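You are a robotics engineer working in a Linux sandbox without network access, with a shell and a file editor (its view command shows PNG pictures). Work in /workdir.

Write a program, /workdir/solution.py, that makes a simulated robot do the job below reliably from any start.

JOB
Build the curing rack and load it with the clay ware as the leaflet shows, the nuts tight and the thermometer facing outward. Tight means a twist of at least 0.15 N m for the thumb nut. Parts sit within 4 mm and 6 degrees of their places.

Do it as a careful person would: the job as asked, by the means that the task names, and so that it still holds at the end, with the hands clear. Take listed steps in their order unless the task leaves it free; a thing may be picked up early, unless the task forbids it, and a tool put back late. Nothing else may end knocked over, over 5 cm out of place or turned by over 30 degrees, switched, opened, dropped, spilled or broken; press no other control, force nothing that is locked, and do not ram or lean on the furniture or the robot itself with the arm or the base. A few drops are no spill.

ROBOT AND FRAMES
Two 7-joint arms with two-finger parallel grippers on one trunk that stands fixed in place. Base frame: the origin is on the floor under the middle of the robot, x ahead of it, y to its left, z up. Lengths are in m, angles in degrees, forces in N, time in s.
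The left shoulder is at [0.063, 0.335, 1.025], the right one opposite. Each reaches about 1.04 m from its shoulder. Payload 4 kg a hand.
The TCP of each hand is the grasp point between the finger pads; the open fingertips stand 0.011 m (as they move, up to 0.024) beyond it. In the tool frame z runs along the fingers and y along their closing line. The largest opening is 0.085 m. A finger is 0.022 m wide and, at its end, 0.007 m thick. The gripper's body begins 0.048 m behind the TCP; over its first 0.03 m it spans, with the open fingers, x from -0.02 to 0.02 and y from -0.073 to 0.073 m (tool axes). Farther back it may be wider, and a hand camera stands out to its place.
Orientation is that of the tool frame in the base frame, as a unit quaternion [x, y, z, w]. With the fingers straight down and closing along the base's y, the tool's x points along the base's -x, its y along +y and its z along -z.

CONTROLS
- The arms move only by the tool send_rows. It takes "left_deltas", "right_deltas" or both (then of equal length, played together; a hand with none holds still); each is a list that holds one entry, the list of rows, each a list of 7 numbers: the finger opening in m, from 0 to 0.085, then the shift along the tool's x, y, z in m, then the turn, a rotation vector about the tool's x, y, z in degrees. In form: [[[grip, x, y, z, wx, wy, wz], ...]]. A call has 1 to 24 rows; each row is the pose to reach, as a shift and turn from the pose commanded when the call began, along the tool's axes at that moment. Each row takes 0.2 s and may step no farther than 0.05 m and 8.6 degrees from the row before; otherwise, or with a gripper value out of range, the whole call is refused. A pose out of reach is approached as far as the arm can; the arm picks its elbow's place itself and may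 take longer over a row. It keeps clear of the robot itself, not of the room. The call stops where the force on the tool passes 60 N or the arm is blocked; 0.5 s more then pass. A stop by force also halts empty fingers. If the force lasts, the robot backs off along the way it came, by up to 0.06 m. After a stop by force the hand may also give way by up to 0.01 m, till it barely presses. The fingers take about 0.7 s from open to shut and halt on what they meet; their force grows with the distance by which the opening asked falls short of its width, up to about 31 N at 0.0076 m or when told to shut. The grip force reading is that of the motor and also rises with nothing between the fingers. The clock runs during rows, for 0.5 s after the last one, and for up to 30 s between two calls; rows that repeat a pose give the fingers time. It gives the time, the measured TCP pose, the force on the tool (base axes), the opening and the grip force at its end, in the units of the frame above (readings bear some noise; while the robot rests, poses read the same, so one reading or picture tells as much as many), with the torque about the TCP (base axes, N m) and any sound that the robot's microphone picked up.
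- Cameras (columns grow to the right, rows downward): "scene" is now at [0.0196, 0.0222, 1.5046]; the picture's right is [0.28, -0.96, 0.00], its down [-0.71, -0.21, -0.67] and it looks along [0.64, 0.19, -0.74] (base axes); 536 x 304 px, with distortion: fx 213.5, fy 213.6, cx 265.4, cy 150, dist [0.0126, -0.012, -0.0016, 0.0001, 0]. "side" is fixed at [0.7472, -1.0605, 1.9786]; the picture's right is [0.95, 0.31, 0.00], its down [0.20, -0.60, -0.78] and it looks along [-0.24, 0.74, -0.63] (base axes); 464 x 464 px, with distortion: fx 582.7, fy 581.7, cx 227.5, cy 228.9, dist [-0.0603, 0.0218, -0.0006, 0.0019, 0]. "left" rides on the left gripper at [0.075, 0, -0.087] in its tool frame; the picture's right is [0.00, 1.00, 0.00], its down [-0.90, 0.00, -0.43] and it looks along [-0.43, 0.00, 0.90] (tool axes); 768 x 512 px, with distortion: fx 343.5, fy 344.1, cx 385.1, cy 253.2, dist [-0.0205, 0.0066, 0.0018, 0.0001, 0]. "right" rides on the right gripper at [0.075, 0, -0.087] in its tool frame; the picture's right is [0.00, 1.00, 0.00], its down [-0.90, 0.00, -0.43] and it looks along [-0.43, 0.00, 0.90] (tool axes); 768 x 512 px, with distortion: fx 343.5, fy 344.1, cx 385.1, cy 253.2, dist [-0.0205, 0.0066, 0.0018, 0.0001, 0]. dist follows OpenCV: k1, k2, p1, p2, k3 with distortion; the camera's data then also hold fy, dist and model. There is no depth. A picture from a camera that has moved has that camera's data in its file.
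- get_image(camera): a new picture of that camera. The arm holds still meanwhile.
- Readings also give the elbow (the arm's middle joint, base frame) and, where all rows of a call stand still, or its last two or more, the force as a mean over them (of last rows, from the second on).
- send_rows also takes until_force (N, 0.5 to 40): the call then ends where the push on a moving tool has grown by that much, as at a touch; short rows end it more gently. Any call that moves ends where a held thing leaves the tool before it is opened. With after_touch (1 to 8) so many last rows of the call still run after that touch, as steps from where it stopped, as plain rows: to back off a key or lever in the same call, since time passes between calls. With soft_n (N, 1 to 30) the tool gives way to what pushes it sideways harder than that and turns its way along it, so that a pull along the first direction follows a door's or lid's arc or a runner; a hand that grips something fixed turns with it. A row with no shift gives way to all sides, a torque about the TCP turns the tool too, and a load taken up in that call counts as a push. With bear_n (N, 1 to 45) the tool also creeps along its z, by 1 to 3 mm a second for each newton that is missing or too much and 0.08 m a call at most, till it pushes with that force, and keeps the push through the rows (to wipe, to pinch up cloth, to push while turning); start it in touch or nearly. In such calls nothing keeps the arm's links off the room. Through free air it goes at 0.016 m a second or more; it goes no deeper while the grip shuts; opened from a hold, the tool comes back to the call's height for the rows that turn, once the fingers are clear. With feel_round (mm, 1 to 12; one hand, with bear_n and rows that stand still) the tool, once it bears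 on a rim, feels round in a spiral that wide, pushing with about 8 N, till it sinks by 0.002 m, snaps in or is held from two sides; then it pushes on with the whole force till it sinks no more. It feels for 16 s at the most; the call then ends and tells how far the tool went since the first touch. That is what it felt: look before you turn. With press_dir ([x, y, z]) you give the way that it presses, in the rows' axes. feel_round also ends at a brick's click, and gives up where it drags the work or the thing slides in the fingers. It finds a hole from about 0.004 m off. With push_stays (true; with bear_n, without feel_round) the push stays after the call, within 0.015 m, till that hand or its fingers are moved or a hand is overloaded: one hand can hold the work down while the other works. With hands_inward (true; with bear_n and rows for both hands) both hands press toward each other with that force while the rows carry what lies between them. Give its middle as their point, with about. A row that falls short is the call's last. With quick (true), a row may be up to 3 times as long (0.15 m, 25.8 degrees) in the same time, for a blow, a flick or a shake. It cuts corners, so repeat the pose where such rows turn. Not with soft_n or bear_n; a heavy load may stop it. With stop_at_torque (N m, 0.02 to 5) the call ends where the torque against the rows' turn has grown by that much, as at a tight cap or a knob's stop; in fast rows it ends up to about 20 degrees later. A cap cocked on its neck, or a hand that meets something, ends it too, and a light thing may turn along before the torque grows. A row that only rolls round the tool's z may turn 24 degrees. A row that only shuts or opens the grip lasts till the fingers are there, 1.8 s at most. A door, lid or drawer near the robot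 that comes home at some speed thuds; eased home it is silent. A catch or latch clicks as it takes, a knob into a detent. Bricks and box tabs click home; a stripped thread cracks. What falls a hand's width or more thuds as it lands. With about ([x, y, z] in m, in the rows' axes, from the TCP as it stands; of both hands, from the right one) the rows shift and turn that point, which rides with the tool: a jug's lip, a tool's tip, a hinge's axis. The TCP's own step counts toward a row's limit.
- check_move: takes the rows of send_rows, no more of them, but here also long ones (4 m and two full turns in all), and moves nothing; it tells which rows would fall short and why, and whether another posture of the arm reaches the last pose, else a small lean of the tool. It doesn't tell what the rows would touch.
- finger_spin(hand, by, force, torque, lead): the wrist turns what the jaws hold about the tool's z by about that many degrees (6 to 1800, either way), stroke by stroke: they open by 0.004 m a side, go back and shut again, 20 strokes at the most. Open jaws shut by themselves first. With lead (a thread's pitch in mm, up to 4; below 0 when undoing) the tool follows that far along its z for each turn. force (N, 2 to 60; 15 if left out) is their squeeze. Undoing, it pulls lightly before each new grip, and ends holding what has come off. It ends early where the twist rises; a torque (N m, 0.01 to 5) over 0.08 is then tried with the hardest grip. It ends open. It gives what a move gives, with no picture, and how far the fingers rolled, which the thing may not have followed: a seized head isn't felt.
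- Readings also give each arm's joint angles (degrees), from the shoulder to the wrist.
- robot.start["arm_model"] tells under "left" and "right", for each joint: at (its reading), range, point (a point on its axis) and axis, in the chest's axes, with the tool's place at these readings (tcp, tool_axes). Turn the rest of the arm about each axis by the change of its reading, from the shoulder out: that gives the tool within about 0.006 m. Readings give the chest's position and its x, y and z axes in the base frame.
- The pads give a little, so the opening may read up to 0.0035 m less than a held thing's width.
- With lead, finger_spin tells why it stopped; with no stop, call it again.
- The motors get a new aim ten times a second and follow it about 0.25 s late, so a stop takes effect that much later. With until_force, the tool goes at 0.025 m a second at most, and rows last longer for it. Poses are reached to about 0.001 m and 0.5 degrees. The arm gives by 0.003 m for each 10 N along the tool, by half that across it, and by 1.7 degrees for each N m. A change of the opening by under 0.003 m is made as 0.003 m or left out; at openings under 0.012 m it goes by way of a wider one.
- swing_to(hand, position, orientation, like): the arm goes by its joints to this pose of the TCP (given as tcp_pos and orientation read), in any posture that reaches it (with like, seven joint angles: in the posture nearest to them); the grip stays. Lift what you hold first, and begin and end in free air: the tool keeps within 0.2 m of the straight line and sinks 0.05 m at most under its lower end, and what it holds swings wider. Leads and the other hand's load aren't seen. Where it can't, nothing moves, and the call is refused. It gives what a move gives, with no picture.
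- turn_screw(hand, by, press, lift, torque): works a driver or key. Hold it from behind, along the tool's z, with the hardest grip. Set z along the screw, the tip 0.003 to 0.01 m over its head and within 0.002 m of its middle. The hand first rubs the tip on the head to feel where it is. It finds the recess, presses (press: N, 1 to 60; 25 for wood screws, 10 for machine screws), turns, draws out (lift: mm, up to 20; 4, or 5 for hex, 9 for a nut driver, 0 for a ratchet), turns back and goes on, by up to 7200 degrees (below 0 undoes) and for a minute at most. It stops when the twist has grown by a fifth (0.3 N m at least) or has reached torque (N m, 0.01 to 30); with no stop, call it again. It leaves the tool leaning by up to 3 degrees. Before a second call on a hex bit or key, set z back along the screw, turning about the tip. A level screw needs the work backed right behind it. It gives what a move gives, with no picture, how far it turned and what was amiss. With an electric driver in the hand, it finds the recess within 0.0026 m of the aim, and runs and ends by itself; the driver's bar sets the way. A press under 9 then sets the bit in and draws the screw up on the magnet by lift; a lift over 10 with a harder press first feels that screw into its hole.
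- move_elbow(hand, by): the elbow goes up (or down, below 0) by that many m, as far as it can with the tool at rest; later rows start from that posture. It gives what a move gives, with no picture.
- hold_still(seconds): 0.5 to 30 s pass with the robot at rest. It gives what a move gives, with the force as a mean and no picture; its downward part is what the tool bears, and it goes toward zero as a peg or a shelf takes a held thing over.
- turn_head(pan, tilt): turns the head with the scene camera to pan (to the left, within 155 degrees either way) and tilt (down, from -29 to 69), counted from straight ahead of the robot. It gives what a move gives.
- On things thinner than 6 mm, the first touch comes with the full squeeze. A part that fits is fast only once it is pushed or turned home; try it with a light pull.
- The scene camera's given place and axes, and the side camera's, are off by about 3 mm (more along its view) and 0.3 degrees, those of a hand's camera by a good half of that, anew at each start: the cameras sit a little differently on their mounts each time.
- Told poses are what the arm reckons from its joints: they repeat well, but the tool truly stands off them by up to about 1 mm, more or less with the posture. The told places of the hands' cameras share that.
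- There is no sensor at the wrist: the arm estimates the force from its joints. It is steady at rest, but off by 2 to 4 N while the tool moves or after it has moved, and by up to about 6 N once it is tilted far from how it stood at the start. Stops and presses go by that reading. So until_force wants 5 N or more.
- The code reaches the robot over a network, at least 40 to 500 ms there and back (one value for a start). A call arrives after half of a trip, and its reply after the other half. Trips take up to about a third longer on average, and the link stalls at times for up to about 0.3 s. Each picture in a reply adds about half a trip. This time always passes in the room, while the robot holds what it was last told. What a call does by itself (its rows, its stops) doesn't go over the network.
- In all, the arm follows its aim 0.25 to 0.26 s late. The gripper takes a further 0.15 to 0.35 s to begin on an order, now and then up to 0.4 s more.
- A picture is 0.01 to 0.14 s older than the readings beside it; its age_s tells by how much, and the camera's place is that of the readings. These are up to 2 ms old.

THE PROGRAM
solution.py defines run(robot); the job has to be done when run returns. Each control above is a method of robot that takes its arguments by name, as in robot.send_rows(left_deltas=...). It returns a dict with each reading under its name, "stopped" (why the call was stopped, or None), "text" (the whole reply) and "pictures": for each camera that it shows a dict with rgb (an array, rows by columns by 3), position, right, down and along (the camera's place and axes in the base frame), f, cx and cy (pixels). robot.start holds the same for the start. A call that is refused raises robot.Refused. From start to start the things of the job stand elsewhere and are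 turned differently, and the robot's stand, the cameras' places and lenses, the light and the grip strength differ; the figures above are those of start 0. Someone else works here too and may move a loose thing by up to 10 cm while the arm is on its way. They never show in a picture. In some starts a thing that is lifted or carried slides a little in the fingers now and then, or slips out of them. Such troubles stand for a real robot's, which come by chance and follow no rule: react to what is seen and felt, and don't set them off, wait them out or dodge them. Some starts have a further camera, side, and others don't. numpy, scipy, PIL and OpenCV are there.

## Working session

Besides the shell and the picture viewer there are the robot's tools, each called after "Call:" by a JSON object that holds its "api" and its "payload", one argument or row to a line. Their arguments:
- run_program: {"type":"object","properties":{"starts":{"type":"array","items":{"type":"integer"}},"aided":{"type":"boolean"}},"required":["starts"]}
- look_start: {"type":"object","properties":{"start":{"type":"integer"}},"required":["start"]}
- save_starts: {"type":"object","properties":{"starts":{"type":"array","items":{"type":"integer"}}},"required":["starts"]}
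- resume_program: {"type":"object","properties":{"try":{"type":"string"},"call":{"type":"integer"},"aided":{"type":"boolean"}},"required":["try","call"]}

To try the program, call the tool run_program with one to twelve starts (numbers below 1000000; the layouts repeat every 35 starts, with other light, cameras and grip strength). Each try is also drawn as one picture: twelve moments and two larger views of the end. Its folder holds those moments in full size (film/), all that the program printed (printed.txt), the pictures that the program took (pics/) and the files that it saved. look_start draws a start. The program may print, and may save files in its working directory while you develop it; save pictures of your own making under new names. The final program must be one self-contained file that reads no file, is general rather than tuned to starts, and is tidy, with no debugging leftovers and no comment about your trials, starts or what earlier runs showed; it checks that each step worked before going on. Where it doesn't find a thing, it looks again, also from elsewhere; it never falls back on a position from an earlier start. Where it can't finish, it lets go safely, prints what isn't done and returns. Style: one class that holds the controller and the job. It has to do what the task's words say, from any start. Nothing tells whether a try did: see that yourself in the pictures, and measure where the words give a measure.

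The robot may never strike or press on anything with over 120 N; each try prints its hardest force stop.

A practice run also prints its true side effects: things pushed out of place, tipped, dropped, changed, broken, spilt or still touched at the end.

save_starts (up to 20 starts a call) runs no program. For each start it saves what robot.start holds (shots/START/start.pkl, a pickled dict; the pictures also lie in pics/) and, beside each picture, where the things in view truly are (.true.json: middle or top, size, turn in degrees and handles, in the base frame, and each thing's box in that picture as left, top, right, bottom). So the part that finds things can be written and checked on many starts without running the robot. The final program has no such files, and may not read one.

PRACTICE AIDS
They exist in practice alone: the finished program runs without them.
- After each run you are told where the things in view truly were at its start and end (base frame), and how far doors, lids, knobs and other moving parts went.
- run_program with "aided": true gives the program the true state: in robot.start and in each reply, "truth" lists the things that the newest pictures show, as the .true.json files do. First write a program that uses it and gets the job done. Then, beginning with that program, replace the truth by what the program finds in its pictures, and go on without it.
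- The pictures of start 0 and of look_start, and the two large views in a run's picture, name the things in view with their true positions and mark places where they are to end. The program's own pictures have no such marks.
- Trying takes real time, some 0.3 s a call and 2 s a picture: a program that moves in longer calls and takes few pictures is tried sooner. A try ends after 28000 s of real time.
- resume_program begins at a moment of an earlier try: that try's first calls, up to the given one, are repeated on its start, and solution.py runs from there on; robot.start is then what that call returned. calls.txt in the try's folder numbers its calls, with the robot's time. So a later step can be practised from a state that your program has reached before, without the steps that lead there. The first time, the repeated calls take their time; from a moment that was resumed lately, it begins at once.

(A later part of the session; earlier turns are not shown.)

```bash
cd /workdir; cat src/p3.py
```

```text
# ----------------------------------------------------------------------- arms

SIDES = {"left": 1, "right": -1}
REACH, UPPER_ARM, FOREARM, BEND = 0.722, 0.4208, 0.3143, 112


def wrist_of(hand, tool):
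    """The way from the shoulder to the wrist."""
    return tool[:3, 3] - 0.3095 * tool[:3, 2] - (0.06, 0.33 * SIDES[hand], 1.025)


def bearing(vector):
    return np.degrees(np.arctan2(vector[1], vector[0]))


def tilt_of(tool):
    return angle_between(tool[:3, 2], -UP)


def joint_angles(hand, tool):
    """The arm's joint angles for a tool pose, with the elbow up."""
    wrist, side = wrist_of(hand, tool), SIDES[hand]
    elbow = np.arccos(np.clip((wrist @ wrist - UPPER_ARM ** 2 - FOREARM ** 2) / (2 * UPPER_ARM * FOREARM), -1, 1))
    lean = np.arccos(wrist[2] / norm(wrist)) - np.arctan2(FOREARM * np.sin(elbow), UPPER_ARM + FOREARM * np.cos(elbow))
    rest = (turn(z=bearing(wrist)) @ turn(y=np.degrees(lean + elbow))).T @ tool
    return np.degrees([-side * np.radians(bearing(wrist)), lean, 0, elbow, side * np.arctan2(rest[1, 2], rest[0, 2]),
                       np.arccos(np.clip(rest[2, 2], -1, 1)), side * np.arctan2(-rest[2, 1], rest[2, 0])])


def strain(hand, tool):
    """How awkward a tool pose is for the arm; infinite where it is out of range."""
    wrist, tilt = wrist_of(hand, tool), tilt_of(tool)
    if not 0.36 < norm(wrist) < REACH or tilt > 62:
        return np.inf
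    bend, roll = np.abs(joint_angles(hand, tool)[5:])
    if bend > BEND or roll > 160:
        return np.inf
    near_trunk = wrist[0] < 0.2 and wrist[1] * SIDES[hand] < -0.3
    return (max(norm(wrist) - 0.64, 0) / 0.08) ** 2 + (roll / 160) ** 4 + (tilt / 45) ** 2 + 3 * near_trunk


def within_reach(hand, tool):
    """The pose, drawn level toward the shoulder as far as the arm's length and the wrist's bend demand."""
    for _ in range(20):
        wrist = wrist_of(hand, tool)
        excess = max(norm(wrist) - REACH - 0.004, 0.0015 * (joint_angles(hand, tool)[5] - BEND - 1.5))
        if excess < 0.0005:
            break
        tool = shift(*(-excess * wrist[:2] / norm(wrist[:2]))) @ tool
    return tool


def tilt_and_yaw(hand, tool):
    """Splits a tool's turn into a tilt and a yaw that is counted within the last joint's range."""
    axis = np.cross(-UP, tool[:3, 2])
    tilt = axis / (norm(axis) + 1e-12) * tilt_of(tool)
    ahead = bearing(wrist_of(hand, tool))
    return np.r_[tilt, ahead + (heading(turn(*-tilt) @ tool @ DOWN) - ahead) % 360]


def glide(hand, start, goal, stride=0.03):
    """Poses along a straight way on which the last joint stays within its range."""
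    a, b = (np.r_[pose[:3, 3], tilt_and_yaw(hand, pose)] for pose in (start, goal))
    count = int(np.ceil(max(norm(b[:3] - a[:3]) / stride, norm(b[3:] - a[3:]) / 6.5, 1)))
    return [shift(*p[:3]) @ turn(*p[3:6]) @ turn(z=p[6]) @ DOWN for p in np.linspace(a, b, count + 1)[1:]]


def gap(a, b):
    """A lower bound of the distance between two parts."""
    def beyond(one, other):
        points = carry(inverse(other.pose) @ one.pose, one.kind.points)
        heights = np.minimum.reduceat(points @ other.kind.planes[:, :3].T + other.kind.planes[:, 3], one.kind.first_points)
        return np.maximum.reduceat(heights, other.kind.first_planes, 1)

    rough = norm(middle_of(a) - middle_of(b)) - a.kind.radius - b.kind.radius
    return rough if rough > 0.02 else np.maximum(beyond(a, b), beyond(b, a).T).min()


def clearance(body, obstacles):
    return min([1.0] + [gap(a, b) for a in body for b in obstacles])


def lowest(part):
    return carry(part.pose, part.kind.points)[:, 2].min()


def hand_body(opening):
    return [thing(hand_kind(round(opening * 1000)), np.eye(4)), thing(WRIST, np.eye(4))]


def crowding(tool, kind_of, obstacles, least=0.0015):
    """How tight the hand stands among the obstacles around a part of this kind; infinite if it would touch."""
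    body = moved(hand_body(kind_of.opening), tool)
    room = min(clearance(body[:1], obstacles), clearance(body[1:], obstacles) - 0.006, lowest(body[1]) - BOARD)
    return np.inf if room < least else (max(0.01 - room, 0) / 0.008) ** 2


def blindness(tool, spot, radius, obstacles):
    """How much of the near side of a level circle around the spot the obstacles hide from the hand's camera."""
    eye = (tool @ CAMERA)[:3, 3]
    points = spot + radius * np.array([turn(z=bearing(eye - spot) + angle)[:3, 0] for angle in (-50, 0, 50)])
    return np.any([hidden(eye, points, other) for other in obstacles], 0).mean()


def is_overhung(tool, body, obstacles):
    """Whether the body would meet the deck if it rose from here."""
    decks = [other for other in obstacles if is_large(other) and lowest(other) > tool[2, 3]]
    return bool(decks) and any(clearance(moved(body, shift(z=z) @ tool), decks) < 0.002 for z in np.arange(0.015, 0.13, 0.015))


def stand_off(tool, body, distance, obstacles):
    """The tool drawn away by the distance: upward, or back along itself and out from under the deck."""
    if not is_overhung(tool, body, obstacles):
        return shift(z=distance) @ tool
    backed = [tool @ shift(z=-distance - more) for more in (0.01, 0.04, 0.07)]
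    return next((pose for pose in backed if not is_overhung(pose, body, obstacles)), backed[-1])


def has_way_out(hand, tool, kind_of, obstacles):
    body = hand_body(kind_of.opening)
    if not is_overhung(tool, body, obstacles):
        return True
    hover = stand_off(tool, body, kind_of.hover, obstacles)
    return not is_overhung(hover, body, obstacles) and all(
        strain(hand, pose) + crowding(pose, kind_of, obstacles) < np.inf for pose in glide(hand, tool, hover, 0.02))


def easiest(hand, tools, kind_of, spot, obstacles, surcharges=0):
    """The cost and the index of the best of these tool poses for taking or leaving a part at the spot."""
    strains = np.add(surcharges, [max(strain(hand, tool), strain(hand, shift(z=kind_of.hover) @ tool)) for tool in tools])
    best = (np.inf, 0)
    for i in np.argsort(strains):
        if strains[i] >= best[0]:
            break
        cost = strains[i] + crowding(tools[i], kind_of, obstacles)
        if cost < best[0] and has_way_out(hand, tools[i], kind_of, obstacles):
            best = min(best, (cost + 1.5 * blindness(tools[i], spot + (kind_of.entry + 0.002) * UP, kind_of.width / 2, obstacles), i))
    return best


def grasp_on(part, grip):
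    """The tool pose of a grip on the part, raised so that the fingertips clear what the part rests on."""
    tool = part.pose @ grip
    fingers = thing(hand_kind(round(part.kind.width * 1000)), tool)
    floor = part.pose[2, 3] if part.pose[2, 2] > 0.99 else lowest(part)
    return shift(z=max(floor + part.kind.spare - lowest(fingers), 0)) @ tool


def plan_strokes(hand, nut_pose, grip, obstacles):
    """The best clockwise stroke of the hand about an upright nut: its cost, its first yaw and its length."""
    if tilt_of(grip) > 32:
        return np.inf, 0, 0
    yaws = np.arange(0, -360, -10)
    tools = [nut_pose @ turn(z=yaw) @ grip for yaw in yaws]
    costs = [strain(hand, tool) for tool in tools]
    costs = 2 * [cost if cost == np.inf else cost + crowding(tool, NUT, obstacles) for cost, tool in zip(costs, tools)]
    return min((max(costs[i:i + steps + 1]) + 90 / steps - 5 + 3 * (tilt_of(grip) > 4), yaws[i], 10 * steps)
               for i in range(36) for steps in range(9, 19))


def plan_release(hand, kind_of, grip, goal, obstacles, onto_stud=False):
    """The cost of leaving a part in this grip at the goal, and the best of its like positions there."""
    if onto_stud:
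        cost, yaw, _ = plan_strokes(hand, goal @ shift(z=-THREAD), grip, obstacles)
        return cost, turn(z=yaw)
    cost, i = easiest(hand, [goal @ spin @ grip for spin in kind_of.spins], kind_of, goal[:3, 3], obstacles)
    return cost, kind_of.spins[i]


def plan_transfer(part, goal, obstacles, failed, onto_stud=False):
    """The easiest way for one hand to take the part and leave it at the goal, shunning grasps that have failed.

    Where no full grip is possible, a shallower one is taken."""
    def surcharge(grip, grasp):
        off_centre = abs((inverse(part.pose @ grip) @ grasp)[1, 3]) > 0.002
        return np.inf if off_centre else 2.0 * sum(
            other is hand and norm((tool - grasp)[:3, 3]) < 0.02 and norm(rotation_vector(inverse(tool) @ grasp)) < 25
            for other, tool in failed)

    kind_of, best = part.kind, Record(cost=np.inf)
    for shallower in (0, 0.004):
        for hand, one in itertools.product(SIDES, kind_of.grips):
            grips = [spin @ one @ shift(z=-shallower) for spin in kind_of.spins]
            grips = [grip for grip in grips if (part.pose @ grip)[2, 2] < -0.46]
            grasps = [grasp_on(part, grip) for grip in grips]
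            cost, i = easiest(hand, grasps, kind_of, part.pose[:3, 3], obstacles, list(map(surcharge, grips, grasps)))
            if cost < best.cost:
                more, spin = plan_release(hand, kind_of, inverse(part.pose) @ grasps[i], goal, obstacles, onto_stud)
                if cost + more < best.cost:
                    best = Record(cost=cost + more, hand=hand, grip=grips[i], spin=spin, goal=goal)
        if best.cost < np.inf:
            break
    return best


def plan_relay(part, goal, spots, obstacles, failed):
    """The first transfer on the part's way to the goal, which may lead over free spots, to change hands or grips."""
    def leg(start, end):
        return plan_transfer(thing(part.kind, start), end, obstacles, failed, part.kind is NUT and end is goal)

    best = leg(part.pose, goal)
    total = best.cost
    for spot in spots:
        if total < (4 if spot is spots[0] else 12):
            break
        standing = 1 + leg(spot, goal).cost
        stops = [spot @ turn(z=yaw) @ shift(*(-part.kind.middle[2] * pose[:2, 2])) @ pose
                 for pose in part.kind.lying for yaw in range(0, 360, 45) if is_fallen(part) and abs(pose[2, 2]) < 0.5]
        for stop in [spot] + stops:
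            first = leg(part.pose, stop)
            if first.cost + 1 < total:
                rest = standing if stop is spot else 1 + min(leg(stop, goal).cost, leg(stop, spot).cost + standing)
                if first.cost + rest < total:
                    total, best = first.cost + rest, first
    return best


def route(hand, start, goal, body, obstacles, low):
    """A way from start to goal that climbs no higher than the obstacles demand. Gives its least room and its poses.

    A low way, for a load, stays down as long as it can and may go round in front of the obstacles."""
    def at(pose, height, back=0.0):
        return shift(-np.clip(pose[0, 3] - 0.33, 0, back), 0, height - pose[2, 3]) @ pose

    def headway(pose):
        """The room at the lowest clear height over a pose of the track, and that height."""
        best = (-np.inf, floor)
        for height in np.arange(floor, max(floor + 0.01, 1.26), 0.015):
            tool = within_reach(hand, at(pose, height))
            parts = moved(body, tool)
            room = min(clearance(parts, obstacles), min(map(lowest, parts)) - BOARD + 0.003)
            best = max(best, (room if norm(wrist_of(hand, tool)) > 0.33 else -1.0, height))
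            if best[0] > 0.012:
                break
        return best

    floor, ways = (min if low else max)(start[2, 3], goal[2, 3]), []
    for back in (0, 0.08, 0.16):
        corners = [at(start, floor), at(start, floor, back), at(goal, floor, back), at(goal, floor)]
        track = corners[:1] + [pose for a, b in zip(corners, corners[1:]) if not np.allclose(a, b) for pose in glide(hand, a, b)]
        rooms, heights = zip((1.0, start[2, 3]), *map(headway, track[1:-1]), (1.0, goal[2, 3]))
        heights = np.minimum(np.maximum.accumulate(heights), np.maximum.accumulate(heights[::-1])[::-1])
        heights = np.max([heights, np.r_[heights[1:], 0], np.r_[0, heights[:-1]]], 0)
        path = [within_reach(hand, at(pose, height)) for pose, height in zip(track, heights)]
        ways.append((min(*rooms, 0.012), -np.sum(heights - COUNTER), path))
        if ways[-1][0] == 0.012 and (not low or len(track) < 5):
            break
    room, _, path = max(ways, key=lambda way: way[:2])
    return room, path


def overlook(x, y, height=1.33):
    """The tool pose whose camera looks straight down from here."""
    return shift(x, y, height) @ turn(z=-90) @ turn(x=180) @ inverse(CAMERA)


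def viewpoints(hand, part):
    """Tool poses all around a part, from which the hand's camera sees it closely."""
    middle, distance = middle_of(part), 0.07 + min(part.kind.radius, 0.1)
    outward = bearing(wrist_of(hand, shift(*middle) @ DOWN))
    return [shift(*middle) @ turn(z=outward) @ turn(y=-lean) @ turn(z=yaw) @ shift(z=distance) @ DOWN
            for lean in (0, 20, 40) for yaw in range(0, 360, 20)]


def aloft(hand, tool):
    """The pose raised above everything on the counter."""
    return within_reach(hand, shift(z=max(1.2 - tool[2, 3], 0)) @ tool)


def parking(hand):
    return shift(0.45, 0.6 * SIDES[hand], 1.2) @ turn(z=180 + 35 * SIDES[hand]) @ DOWN


def place_of(seat):
    return seat.host.pose @ seat.offset
```

```bash
cd /workdir; sed -n 1,340p src/p4.py
```

```text
# ------------------------------------------------------------------------ job

LOOKOUTS = {"left": [(0.42, 0.12), (0.42, 0.46), (0.62, 0.46)], "right": [(0.42, -0.2), (0.6, -0.3)]}
STOCK = [(PAN, 1, "left"), (DECK, 1, "left"), (POT, 3, "right"), (BEAKER, 3, "right"), (NUT, 4, "right"),
         (POST, 4, "left"), (THERMOMETER, 1, "right")]
LIKELY, SURE = 0.75, 0.95  # qualities of a fit: worth a closer look, and seen for certain
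TOUCH, PULL = 6.0, 14.0    # N
TIGHT = 0.2                # N m, with a margin over what is asked
LEAD = 0.001 / 360         # how far a nut sinks for each degree


class Job:
    """The controller and the job. A step that fails raises RuntimeError and is tried anew."""

    def __init__(self, robot):
        self.robot, self.state = robot, dict(robot.start)
        self.opening = {hand: 0.085 for hand in SIDES}
        self.mount = {hand: np.eye(4) for hand in SIDES}
        self.things, self.seats, self.load = [], [], None
        self.failed, self.vain_searches = [], 0

    # -------------------------------------------------------------- controller

    def order(self, control, **arguments):
        """Calls a control and keeps its readings. Returns why it stopped, if it did."""
        try:
            reply = getattr(self.robot, control)(**arguments)
        except self.robot.Refused as refusal:
            raise RuntimeError(f"{control} was refused: {refusal}") from refusal
        self.state.update(reply)
        if self.load:
            self.load.part.pose = self.tool(self.load.hand) @ inverse(self.load.grip)
        return reply["stopped"]

    def tool(self, hand):
        pose = shift(*self.state[hand + "_tcp_pos"])
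        pose[:3, :3] = Rotation.from_quat(self.state[hand + "_orientation"]).as_matrix()
        return pose

    def is_free(self, hand):
        return not self.load or self.load.hand != hand

    def is_parked(self, hand):
        return norm(self.tool(hand)[:3, 3] - parking(hand)[:3, 3]) < 0.03

    def send(self, hand, rows, **options):
        return self.order("send_rows", **{hand + "_deltas": [np.asarray(rows, float).tolist()]}, **options)

    def follow(self, hand, path, **options):
        """Moves the tool through the poses. Returns why it stopped, if it did."""
        path = list(path)
        while path:
            back, last, rows = inverse(self.tool(hand)), np.zeros(6), []
            while path and len(rows) < 23 and norm(last[3:]) < 110:
                pose = back @ path[0]
                step = np.r_[pose[:3, 3], rotation_vector(pose)] - last
                excess = max(norm(step[:3]) / 0.045, norm(step[3:]) / 8.4, 1)
                last = last + step / excess
                rows += [[self.opening[hand], *last]] * int(abs(step).max() > 1e-6 or not rows)
                path = path[1:] if excess == 1 else path
            stopped = self.send(hand, rows + rows[-1:] * (not path), **options)
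            if stopped:
                return stopped
        return None

    def body(self, hand):
        """The hand and its load in the tool frame."""
        load = [] if self.is_free(hand) else [thing(self.load.part.kind, inverse(self.load.grip))]
        return hand_body(max(self.state[hand + "_width"], self.opening[hand])) + load

    def rise(self, hand, height, **options):
        start = self.tool(hand)
        goal = within_reach(hand, stand_off(start, self.body(hand), height, self.things))
        return self.follow(hand, glide(hand, start, goal, 0.012), **options)

    def touch(self, hand, depth):
        """Lowers the tool slowly, by depth at most. Tells whether it met something."""
        steps = np.linspace(0, -depth, int(np.clip(depth / 0.0015, 2, 23)) + 1)[1:]
        return bool(self.follow(hand, [shift(z=z) @ self.tool(hand) for z in steps], until_force=TOUCH))

    def jaws(self, hand, opening):
        self.opening[hand] = opening
        self.send(hand, [[opening] + [0] * 6] * 2)

    def roll(self, hand, angle, axis, sink=0.0, **options):
        """Turns the hand clockwise about the upright through the axis point. Returns why it stopped, if it did."""
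        start = self.tool(hand)
        if tilt_of(start) < 4:
            steps = np.linspace(0, 1, int(abs(angle) / (12 if options else 23)) + 2)[1:]
            rows = [[self.opening[hand], 0, 0, sink * t, 0, 0, angle * t] for t in steps]
            return self.send(hand, rows + rows[-1:], **options)
        steps = np.linspace(0, 1, int(abs(angle) / 7) + 2)[1:]
        return self.follow(hand, [shift(*axis[:2], -sink * t) @ turn(z=-angle * t) @ shift(*-axis[:2]) @ start
                                  for t in steps], **options)

    def swing(self, hand, goal):
        """Goes by the joints to a pose high above the counter, with the elbow up; where it can't, nothing moves."""
        with suppress(RuntimeError):
            self.order("swing_to", hand=hand, position=goal[:3, 3].tolist(), like=joint_angles(hand, goal).tolist(),
                       orientation=Rotation.from_matrix(goal[:3, :3]).as_quat().tolist())

    def drive(self, hand, goal):
        """Goes to the goal over everything in the way, feeling ahead where it is tight. Tells whether the arm got there."""
        body, obstacles = self.body(hand), self.besides([self.load.part] if self.load else [])
        start, end = (stand_off(pose, body, 0, obstacles) for pose in (self.tool(hand), goal))
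        room, path = route(hand, start, end, body, obstacles, not self.is_free(hand) and not is_large(self.load.part))
        stopped = self.follow(hand, [start, *path, within_reach(hand, end), within_reach(hand, goal)],
                              **({"until_force": PULL} if room < 0.002 else {}))
        self.check_load()
        if stopped:
            raise RuntimeError(f"the {hand} arm was stopped on its way: {stopped}")
        miss = inverse(self.tool(hand)) @ within_reach(hand, goal)
        return norm(miss[:3, 3]) < 0.008 and norm(rotation_vector(miss)) < 3

    def move(self, hand, goal):
        """Brings the tool to the goal. A swing on the way sets the arm's posture right."""
        far = norm(goal[:2, 3] - self.tool(hand)[:2, 3]) > 0.15 or abs(self.state[hand + "_joint angles"][2]) > 40
        if not (far and self.is_free(hand)) and self.drive(hand, goal):
            return
        self.drive(hand, aloft(hand, self.tool(hand)))
        self.swing(hand, aloft(hand, goal))
        if not self.drive(hand, goal):
            raise RuntimeError(f"the {hand} arm doesn't reach its goal")

    def travel(self, hand, goal):
        """Brings the tool to the goal, with the other arm put aside."""
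        for other in SIDES:
            if other != hand and not self.is_parked(other):
                self.move(other, parking(other))
        self.move(hand, goal)

    def holds(self):
        return abs(self.state[self.load.hand + "_width"] - self.load.part.kind.width) < 0.007

    def check_load(self):
        if self.load and not self.holds():
            raise RuntimeError(f"the {self.load.part.kind.name} is not in the fingers as it should be")

    def picture(self, camera):
        return self.robot.get_image(camera=camera)["pictures"][camera]

    def look(self, hand):
        return make_view(self.picture(hand), self.state[hand + "_width"], self.mount[hand])

    def look_down(self, x, y):
        """A view from high above a place, by the nearest free hand."""
        hand = min(filter(self.is_free, SIDES), key=lambda one: norm(wrist_of(one, overlook(x, y))))
        self.opening[hand] = 0.085
        self.travel(hand, within_reach(hand, overlook(x, y)))
        return self.look(hand)

    def look_at(self, part, suits=lambda way: True):
        """A close view of a part by a free hand, from a direction that suits."""
        options = [(strain(hand, tool) + self.is_parked(hand), hand, tool) for hand in filter(self.is_free, SIDES)
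                   for tool in viewpoints(hand, part) if suits((tool @ CAMERA)[:3, 3] - middle_of(part))]
        for cost, hand, tool in sorted(options, key=lambda option: option[0]):
            if cost < np.inf and crowding(tool, POT, self.things, 0.01) < np.inf \
                    and not blindness(tool, middle_of(part), 0, self.besides(self.family(part))):
                self.opening[hand] = 0.085
                self.travel(hand, tool)
                return self.look(hand)
        return None

    # ------------------------------------------------------------ what is where

    def every(self, kind_of):
        return [part for part in self.things if part.kind is kind_of]

    def besides(self, parts):
        return [other for other in self.things if all(other is not part for part in parts)]

    def family(self, part):
        """The part and all that is joined with it."""
        def root(one):
            return root(one.base) if one.base else one
        return [part] + [other for other in self.besides([part]) if root(other) is root(part)]

    def displace(self, part, motion):
        for member in self.family(part):
            member.pose = motion @ member.pose

    def survey(self):
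        """Calibrates the hands' cameras and finds all parts."""
        for hand in SIDES:
            self.swing(hand, parking(hand))
        scene, views = make_view(self.picture("scene")), {}
        for hand, lookouts in LOOKOUTS.items():
            pictures = []
            for x, y in lookouts:
                self.travel(hand, overlook(x, y))
                pictures.append(self.picture(hand))
            self.mount[hand] = camera_mount([make_view(picture) for picture in pictures])
            views[hand] = [make_view(picture, 0.085, self.mount[hand]) for picture in pictures]
        self.things += find_leaflet(scene, views["left"] + views["right"])
        missing = []
        for kind_of, number, side in STOCK:
            number -= self.collect(views[side], kind_of, number, SURE)
            number -= self.collect(views["left"] + views["right"], kind_of, number, LIKELY) if number else 0
            missing += [thing(kind_of, shift(0.6, 0.35 * SIDES[side])) for _ in range(number)]
        for part in missing:
            self.things.append(part)
            self.seek(part)

    def collect(self, views, kind_of, number, least):
        """Adds up to so many parts of a kind that the views show standing. Returns their number."""
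        pose = shift(z=COUNTER if kind_of is PAN else BOARD)
        group = [thing(one, pose) for one in (kind_of, kind_of.holder) if one]
        found = [moved(group, motion) for rating, motion in find(views, group, self.things, number)[:number] if rating > least]
        for parts in found:
            parts[0].base = parts[1] if kind_of.holder else None
            self.things += parts
        return len(found)

    def levels(self, part):
        """The heights on which a part may stand at its place."""
        if part.base:
            return [BOARD]
        hosts = [host for host in self.every(PAN) + self.every(DECK) if not is_large(part) and is_over(part, host)]
        levels = [host.pose[2, 3] + (FLOOR if host.kind is PAN else PLATE) for host in hosts] or [COUNTER, BOARD]
        return levels + [lowest(part)] * int(min(abs(lowest(part) - level) for level in levels) > 0.008)

    def examine(self, views, part, tumbled=False):
        """Measures a part that rests about where it is known to be. Tells whether it is there."""
        group = self.family(part)
        result = at_rest(views, group, self.besides(group), self.levels(part), tumbled)
        if result.quality < SURE or result.share < 0.25:
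            return False
        self.displace(part, result.motion)
        if part.kind is THERMOMETER and dial_side(views[-1], part) < 0:
            part.pose = part.pose @ turn(z=180)
        return True

    def inspect(self, part, views=()):
        """Examines a part closely from two directions, of which one may be given. Tells whether it is there."""
        views = list(views) or [self.look_at(part)]
        if views[0] is None or not self.examine(views, part, True):
            return False
        second = self.look_at(part, lambda way: angle_between(way, views[0].eye - middle_of(part)) > 28)
        return second is None or self.examine(views + [second], part, True)

    def seek(self, part):
        """Searches for a part from above, first around where it was, and makes sure of it from close by."""
        def pursue(least, number):
            for _ in range(number):
                fresh = [(rating, pose) for rating, pose in leads if rating > least
                         and all(norm(carry(pose - other, part.kind.middle))[0] > 0.015 for other in ruled_out)]
                if fresh:
                    ruled_out.append(max(fresh, key=lambda lead: lead[0])[1])
                    self.displace(part, ruled_out[-1] @ inverse(part.pose))
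                    if self.inspect(part):
                        return True
                    self.displace(part, nowhere @ inverse(part.pose))
            return False

        if part.kind is not PAN:
            part.base = None
        last, leads, ruled_out = middle_of(part)[:2], [], []
        nowhere = shift(*last)
        self.displace(part, nowhere @ inverse(part.pose))
        spots = sorted(itertools.product((0.35, 0.6), (-0.45, -0.2, 0.05, 0.3, 0.55)), key=lambda spot: norm(last - spot - (0.1, 0)))
        for spot in [(max(last[0] - 0.08, 0.3), last[1])] + spots:
            leads += [(rating - min(norm(pose[:2, 3] - last), 0.3) / 2, pose)
                      for rating, pose in self.candidates(self.look_down(*spot), part)]
            if pursue(SURE, 3):
                return
        if not pursue(0.6, 6):
            self.vain_searches += 1
            raise RuntimeError(f"the {part.kind.name} can't be found")

    def candidates(self, view, part):
        """The rated poses in which a view from above may show a lost part: on the counter or on the seated deck."""
        group, rated = self.family(part), []
        decks = [deck for deck in self.every(DECK) if not is_large(part)]
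        others = self.besides(group) + [thing(BRASS, deck.pose) for deck in decks]
        for deck, stance in itertools.product([None] + [deck for deck in decks if deck.base], [np.eye(4)] + part.kind.lying):
            floor = deck.pose[2, 3] + PLATE if deck else COUNTER if part.kind is PAN else BOARD
            known = [other for other in others if middle_of(other)[2] > floor - 0.02]
            stance = shift(z=floor) @ stance
            rated += [(rating, motion @ stance) for rating, motion in
                      find([view], moved(group, stance @ inverse(part.pose)), known, 1, [deck.kind] if deck else [PAN])
                      if not deck or is_over(thing(part.kind, motion @ stance), deck)]
        return rated

    def level_of(self, seat):
        """The height of a seat as the rack's build gives it, which is surer than a picture's."""
        return place_of(seat)[2, 3] + COUNTER - self.every(PAN)[0].pose[2, 3]

    def measure_seat(self, view, seat):
        """Measures the rack around a seat. Tells whether it is there."""
        self.displace(seat.host, shift(z=self.level_of(seat) - place_of(seat)[2, 3]))
        guides = [seat.host] + (self.every(POST) if seat.kind is DECK else [])
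        result = locate(view, guides, self.besides(guides), 0.012, 4)
        if result.quality < SURE:
            return False
        self.displace(seat.host, result.motion)
        close = fit([view], guides, self.besides(guides), [0.002, 0.002, 0.0005, 0, 0, 0.5], (2, 2),
                    shift(*place_of(seat)[:3, 3]), 1.0 if seat.kind is DECK else 0.05)
        self.displace(seat.host, close.motion)
        return True

    def measure_load(self, view):
        """Measures how the held part sits in the fingers."""
        load = self.load
        load.part.pose = view.tool @ inverse(load.first_grip)
        load.part.pose = in_hand(view, load.part) @ load.part.pose
        load.grip = inverse(load.part.pose) @ view.tool

    def read_dial(self, part):
        """Looks at one of the thermometer's flat sides, to learn which is the face."""
        view = self.look_at(part, lambda way: abs(way @ part.pose[:3, 1]) > 0.55 * norm(way))
        if view is None or not self.examine([view], part):
            self.seek(part)
            raise RuntimeError("the thermometer was not where it was expected")

    # ----------------------------------------------------------------- planning

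    def free_spots(self, part):
        """Places on the counter in front of the robot where the part can be set down for a while, the best first."""
        spots = [shift(x, y, COUNTER) for x in (0.33, 0.28) for y in (0, -0.08, 0.08, -0.16, 0.16)]
        return sorted(spots, key=lambda spot: -min(0.04, *(gap(thing(POT, spot), other) for other in self.besides([part]))))

    def next_move(self, seat):
        """The part to take next for a seat, and the transfer: to the seat, or to a spot on the way."""
        goal = place_of(seat)
        loose = [part for part in self.every(seat.kind) if all(part is not other.part for other in self.seats)]
        part = min(loose, key=lambda one: min(10 * norm(one.pose[:2, 3] - goal[:2, 3]), one.pose[0, 3]))
        plan = plan_relay(part, goal, [] if is_large(part) else self.free_spots(part)[:4], self.besides([part]), self.failed)
        if plan.cost == np.inf:
            if not self.inspect(part):
                self.seek(part)
            raise RuntimeError(f"no hand can bring the {part.kind.name} to its seat")
        return part, plan, plan.goal is goal

    # ------------------------------------------------------------- manipulation

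    def pick(self, part, hand, grip):
        """Takes the part. Tells whether it could be taken as planned."""
        def feasible():
            grasp = grasp_on(part, grip)
            return norm(rotation_vector(inverse(planned) @ grasp)) < 30 and strain(hand, grasp) < np.inf \
```

```bash
cd /workdir; sed -n 340,670p src/p4.py
```

```text
            return norm(rotation_vector(inverse(planned) @ grasp)) < 30 and strain(hand, grasp) < np.inf \
                and crowding(grasp, kind_of, self.besides([part]), 0) < np.inf

        kind_of, planned = part.kind, grasp_on(part, grip)
        hover = stand_off(planned, hand_body(kind_of.opening), kind_of.hover, self.things)
        self.opening[hand] = kind_of.opening
        self.failed.append((hand, planned))
        self.travel(hand, hover)
        first = self.look(hand)
        if not self.examine([first], part):
            self.seek(part)
            return False
        if not feasible():
            return False
        grasp = grasp_on(part, grip)
        self.follow(hand, [shift(*0.75 * (hover - planned)[:3, 3]) @ grasp])
        for tolerance in (0.001, 0.001, 0.003):
            stopped = self.follow(hand, [grasp], until_force=TOUCH + 2)
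            view, group = self.look(hand), self.family(part)
            if not part.base and not is_large(part):
                self.examine([first, view], part)
            result = fit([view], group, self.besides(group), [0.002, 0.002, 0.0004, 0, 0, yaw_step(part) / 8], (8, 5, 3, 2, 2))
            if result.quality < 0.8:
                break
            self.displace(part, result.motion)
            error = inverse(view.tool) @ grasp_on(part, grip)
            if norm(error[:3, 3]) < tolerance:
                self.lift(part, hand, grasp_on(part, grip), error)
                self.failed.clear()
                return True
            if stopped or not feasible():
                break
            grasp = self.tool(hand) @ error
        self.rise(hand, kind_of.hover)
        if stopped:
            self.check_neighbours(part)
        return False

    def check_neighbours(self, part):
        """Makes sure that the loose parts around a part are where they are known to be."""
        view = self.look_down(part.pose[0, 3] - 0.08, part.pose[1, 3])
        for other in self.besides([part]):
            loose = not other.base and other.kind.lying and norm(other.pose[:2, 3] - part.pose[:2, 3]) < 0.2
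            if loose and not self.examine([view], other) and not self.inspect(other):
                self.seek(other)

    def lift(self, part, hand, grasp, error):
        """Shuts the fingers, which stand off the grasp by the error, and draws the part up."""
        self.jaws(hand, 0.0)
        centred = shift(error[0, 3], 0, error[2, 3])
        if not part.kind.holder:
            centred[:3, :3] = error[:3, :3]
        grip = inverse(part.pose) @ grasp @ inverse(centred)
        self.load, part.base = Record(part=part, hand=hand, grip=grip, first_grip=grip, origin=part.pose), None
        self.check_load()
        stopped = self.rise(hand, part.kind.entry + 0.012, until_force=PULL)
        self.check_load()
        if stopped:
            self.release()
            raise RuntimeError(f"the {part.kind.name} is stuck")

    def release(self):
        """Opens the fingers and draws the hand up clear of the part."""
        part, hand = self.load.part, self.load.hand
        self.load = None
        self.jaws(hand, part.kind.opening)
        self.rise(hand, part.kind.hover)

    def set_down(self, goal):
        """Leaves the held part resting in a pose."""
        hand = self.load.hand
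        self.travel(hand, shift(z=0.02) @ goal @ self.load.grip)
        self.measure_load(self.look(hand))
        self.follow(hand, [shift(z=0.012) @ goal @ self.load.grip])
        self.touch(hand, 0.025)
        self.release()

    def align(self, seat, spin):
        """Brings the held part just above its seat, by sight. The first look is from aside, to tell the two apart."""
        part, hand = self.load.part, self.load.hand

        def goal(height):
            return shift(z=part.kind.entry + height) @ place_of(seat) @ spin

        self.travel(hand, goal(0.04) @ self.load.grip @ shift(y=0.016) if part.kind.holder else goal(0.02) @ self.load.grip)
        for looks in range(5):
            view = self.look(hand)
            if is_large(part) or not looks:
                self.measure_load(view)
            if seat.kind is not DECK and not self.measure_seat(view, seat):
                self.seek(self.every(PAN)[0])
                raise RuntimeError("the rack was not where it was expected")
            foot, target = part.pose[:3, 3], goal(0.003)
            offset, angles = target[:3, 3] - foot, rotation_vector(target @ inverse(part.pose))
            miss = max(norm(offset[:2]), np.radians(norm(angles)) * (0.15 if is_large(part) else 0.02))
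            if offset[2] > -0.003 and miss < part.kind.play:
                return
            gain = 0.6 if norm(offset) < 0.0015 and looks else 1.0
            aside = shift(*(foot + gain * offset * [1, 1, offset[2] > 0])) @ turn(*gain * angles) @ shift(*-foot) @ self.tool(hand)
            self.follow(hand, [aside] * (1 + (miss > 0.003)) + [shift(z=min(offset[2], 0)) @ aside])
            self.check_load()

    def insert(self, seat, spin):
        """Lowers the held part until its seat has caught it, feeling for that in a ring of places if need be."""
        part, hand, entry = self.load.part, self.load.hand, seat.kind.entry

        def proud():
            return part.pose[2, 3] - self.level_of(seat)

        for spread, first in ((2, 0), (3.4, 30), (1.4, 30), (3.4, 0)):
            self.align(seat, spin)
            above = self.tool(hand)
            ring = [turn(z=first + 60 * i)[:3, 0] * spread * part.kind.play for i in range(6)]
            for offset in [None] + ring:
                if offset is not None:
                    self.follow(hand, [shift(*offset) @ above])
                self.touch(hand, proud() + 0.01)
                self.check_load()
                if 0.003 < proud() < entry - 0.006 and part.kind is not DECK:
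                    self.touch(hand, proud() + 0.01)
                height = proud()
                if -0.003 < height < max(entry - 0.006, 0.0022 if part.kind is NUT else 0.0036):
                    return
                self.rise(hand, above[2, 3] - self.tool(hand)[2, 3])
                if height < 0 and part.kind is not NUT:
                    break
        raise RuntimeError(f"the {part.kind.name} doesn't go into its seat")

    def stroke(self, seat, angle, sink=0.0, **options):
        """Grips a nut, turns it and goes back open. Returns why the turn stopped, if it did."""
        nut, hand, start = seat.part, seat.hand, self.tool(seat.hand)
        self.jaws(hand, 0.0)
        if abs(self.state[hand + "_width"] - NUT.width) > 0.004:
            self.give_up(seat)
        stopped = self.roll(hand, angle, nut.pose[:3, 3], sink, **options)
        nut.pose = shift(z=-sink) @ nut.pose
        self.jaws(hand, NUT.opening)
        self.roll(hand, 20 - (heading(start @ inverse(self.tool(hand))) + 20) % 360, nut.pose[:3, 3])
        return stopped

    def give_up(self, seat):
        """Lets go of a nut that is not on its thread, so that it can be fitted anew."""
        self.jaws(seat.hand, NUT.opening)
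        self.rise(seat.hand, NUT.hover)
        seat.part.base, seat.part = None, None
        raise RuntimeError("the nut has not caught its thread")

    def screw_down(self, seat):
        """Turns the nut, which is between the fingers and on its stud, until it sinks no more and is felt to be tight."""
        def sunk():
            return seat.top - seat.part.pose[2, 3]

        for turned in range(0, 1800, seat.stroke):
            if sunk() > 0.0012:
                break
            self.stroke(seat, seat.stroke, bear_n=5, press_dir=(-self.tool(seat.hand)[2, :3]).tolist())
            self.centre_on(seat)
        else:
            self.give_up(seat)
        for turned in range(0, 3600, 2 * seat.stroke):
            before = sunk()
            for _ in range(2):
                self.stroke(seat, seat.stroke, np.clip(THREAD - sunk(), 0, LEAD * seat.stroke))
            self.centre_on(seat)
            stalled = sunk() > 0.004 and sunk() - before < LEAD * seat.stroke
            if stalled and self.stroke(seat, 60, stop_at_torque=TIGHT):
                seat.done = True
                break
        self.rise(seat.hand, NUT.hover)

    def centre_on(self, seat):
        """Measures a nut on its stud and brings the open fingers to their place around it."""
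        nut, view = seat.part, self.look(seat.hand)
        result = best_of(fit([view], [nut], [], [0.002, 0.002, 0.002, 0, 0, 0], (8, 5, 3, 2, 2),
                             start=shift(z=self.level_of(seat) - depth - nut.pose[2, 3])) for depth in np.linspace(0, THREAD, 4))
        if result.quality > SURE:
            nut.pose = result.motion @ nut.pose
            seat.top = max(seat.top, nut.pose[2, 3])
            offset = (grasp_on(nut, seat.grip) - view.tool)[:3, 3]
            if 0.0006 < norm(offset) < 0.008:
                self.follow(seat.hand, [shift(*0.8 * offset) @ self.tool(seat.hand)], until_force=TOUCH + 2)

    def return_to_nut(self, seat):
        """Brings the open fingers around a nut that is on its stud but not yet tight."""
        self.opening[seat.hand] = NUT.opening
        self.travel(seat.hand, shift(z=NUT.hover) @ grasp_on(seat.part, seat.grip))
        self.measure_seat(self.look(seat.hand), seat)
        self.follow(seat.hand, [grasp_on(seat.part, seat.grip)], until_force=TOUCH + 2)
        self.centre_on(seat)

    def fill(self, seat):
        """One attempt to bring a part to its seat and to finish it there."""
        if seat.part:
            self.return_to_nut(seat)
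            self.screw_down(seat)
            return
        if seat.kind is THERMOMETER:
            self.read_dial(self.every(THERMOMETER)[0])
        part, plan, direct = self.next_move(seat)
        hand = plan.hand
        if seat.kind is DECK and norm(part.pose[:2, 3] - place_of(seat)[:2, 3]) > 0.05:
            self.opening[hand] = 0.085
            above = shift(*-plan.grip[:2, 3], 0.11) @ plan.grip @ shift(x=0.05)
            self.travel(hand, within_reach(hand, place_of(seat) @ above))
            if not self.measure_seat(self.look(hand), seat):
                self.seek(seat.host)
                return
        fallen = is_fallen(part)
        if not self.pick(part, hand, plan.grip):
            return
        if not direct:
            self.set_down(plan.goal @ plan.spin)
            if fallen and not self.inspect(part):
                self.seek(part)
            return
        self.insert(seat, plan.spin)
        if seat.kind is NUT:
            self.load, part.base, part.pose = None, seat.host, place_of(seat) @ shift(*carry(inverse(place_of(seat)), part.pose[:3, 3])[0])
            seat.part, seat.hand, seat.grip, seat.top = part, hand, plan.spin @ plan.grip, 0.0
            seat.stroke = plan_strokes(hand, place_of(seat) @ shift(z=-THREAD), grasp_on(thing(NUT, np.eye(4)), plan.grip),
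                                       self.besides([part]))[2]
            self.screw_down(seat)
        else:
            self.release()
            self.confirm(seat, part, self.look(hand))

    def confirm(self, seat, part, view):
        """Notes the part as seated if it is seen so."""
        if seat.kind is not DECK:
            self.measure_seat(view, seat)
        if not (self.examine([view], part) if yaw_step(part) else self.inspect(part, [view])):
            self.seek(part)
        error = inverse(place_of(seat)) @ part.pose
        askew = min(norm(rotation_vector(error @ spin)) for spin in part.kind.spins)
        if norm(error[:2, 3]) < 0.0035 and error[2, 3] < 0.003 and angle_between(error[:3, 2], UP) < 1 and askew < 60:
            seat.part, seat.done, part.base, part.pose = part, True, seat.host, place_of(seat)

    def review(self, kinds):
        """Looks whether the seated parts of these kinds are still in their seats."""
        pan = self.every(PAN)[0]
        view = self.look_down(pan.pose[0, 3] - 0.06, pan.pose[1, 3])
        for seat in self.seats:
            if seat.done and any(seat.kind is one for one in kinds) and self.measure_seat(view, seat):
                part = seat.part
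                result = locate(view, [part], self.besides([part]), 0.004)
                if result.share > 0.5 and (result.quality < LIKELY or norm(carry(result.motion - np.eye(4), middle_of(part)))[0] > 0.004):
                    seat.part, seat.done, part.base = None, False, None
                    self.confirm(seat, part, self.look_at(part) or view)

    def empty_hand(self):
        """Puts a held part safely down. Returns the part if it isn't known where it has ended up."""
        part, hand, origin = self.load.part, self.load.hand, self.load.origin
        if self.holds():
            spots = [origin] * (not part.kind.holder) + self.free_spots(part)[:1]
            plans = [(*plan_release(hand, part.kind, self.load.grip, spot, self.besides([part])), spot) for spot in spots]
            cost, spin, spot = min(plans + [(np.inf, np.eye(4), origin)], key=lambda plan: plan[0])
            with suppress(RuntimeError):
                self.set_down(spot @ spin)
                return None
        if self.load and self.state[hand + "_width"] > 0.004:
            self.follow(hand, glide(hand, self.tool(hand), shift(z=COUNTER - self.tool(hand)[2, 3]) @ self.tool(hand), 0.005),
                        until_force=TOUCH)
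        if self.load:
            self.release()
        return part

    # ---------------------------------------------------------------------- job

    def lay_out_seats(self):
        """Lists the seats in the leaflet's order; within a step, the farthest from the arm comes first."""
        pan, deck = self.every(PAN)[0], self.every(DECK)[0]
        facing = turn(z=0 if pan.pose[:3, 1] @ wrist_of("right", pan.pose @ DOWN) > 0 else 180)
        on_posts = shift(z=FLOOR + SHOULDER) @ facing
        steps = [(POT, pan, "right", [shift(x, 0, FLOOR) for x in RINGS]),
                 (POST, pan, "left", [shift(x, y, FLOOR) for x, y in CORNERS]),
                 (DECK, pan, "left", [on_posts]),
                 (NUT, deck, "right", [shift(x, y, PLATE + THREAD) for x, y in CORNERS]),
                 (BEAKER, deck, "right", [shift(x, 0, PLATE) for x in RINGS]),
                 (THERMOMETER, deck, "right", [BRASS_SOCKET])]
        for kind_of, host, hand, offsets in steps:
            frame = pan.pose if host is pan else pan.pose @ on_posts
            offsets.sort(key=lambda offset: -norm(wrist_of(hand, frame @ offset @ DOWN)))
            self.seats += [Record(kind=kind_of, host=host, offset=offset, part=None, done=False) for offset in offsets]

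    def complete(self, seats):
        """Fills the seats one after the other."""
        for seat in seats:
            for _ in range(14):
                if seat.done or self.vain_searches > 1:
                    break
                try:
                    lost = self.load and self.empty_hand()
                    if lost:
                        self.seek(lost)
                    self.fill(seat)
                except RuntimeError as trouble:
                    print(f"trying again: {trouble}")
            if not seat.done:
                raise RuntimeError(f"a {seat.kind.name} can't be fitted")

    def build(self):
        lower = [seat for seat in self.seats if seat.kind is POT or seat.kind is POST]
        for seats, loose in ((lower, [POT]), (self.seats, [BEAKER, THERMOMETER])):
            if not all(seat.done for seat in seats):
                self.complete(seats)
                self.review(loose)
                self.complete(seats)

    def run(self):
        try:
            self.survey()
            self.lay_out_seats()
            self.build()
        except RuntimeError as trouble:
            left = [seat.kind.name for seat in self.seats if not seat.done]
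            print(f"not done: {trouble}; still to be fitted: {', '.join(left) if self.seats else 'everything'}")
        finally:
            with suppress(RuntimeError):
                if self.load:
                    self.empty_hand()
            for hand in SIDES:
                with suppress(RuntimeError):
                    self.move(hand, parking(hand))


def run(robot):
    Job(robot).run()
```

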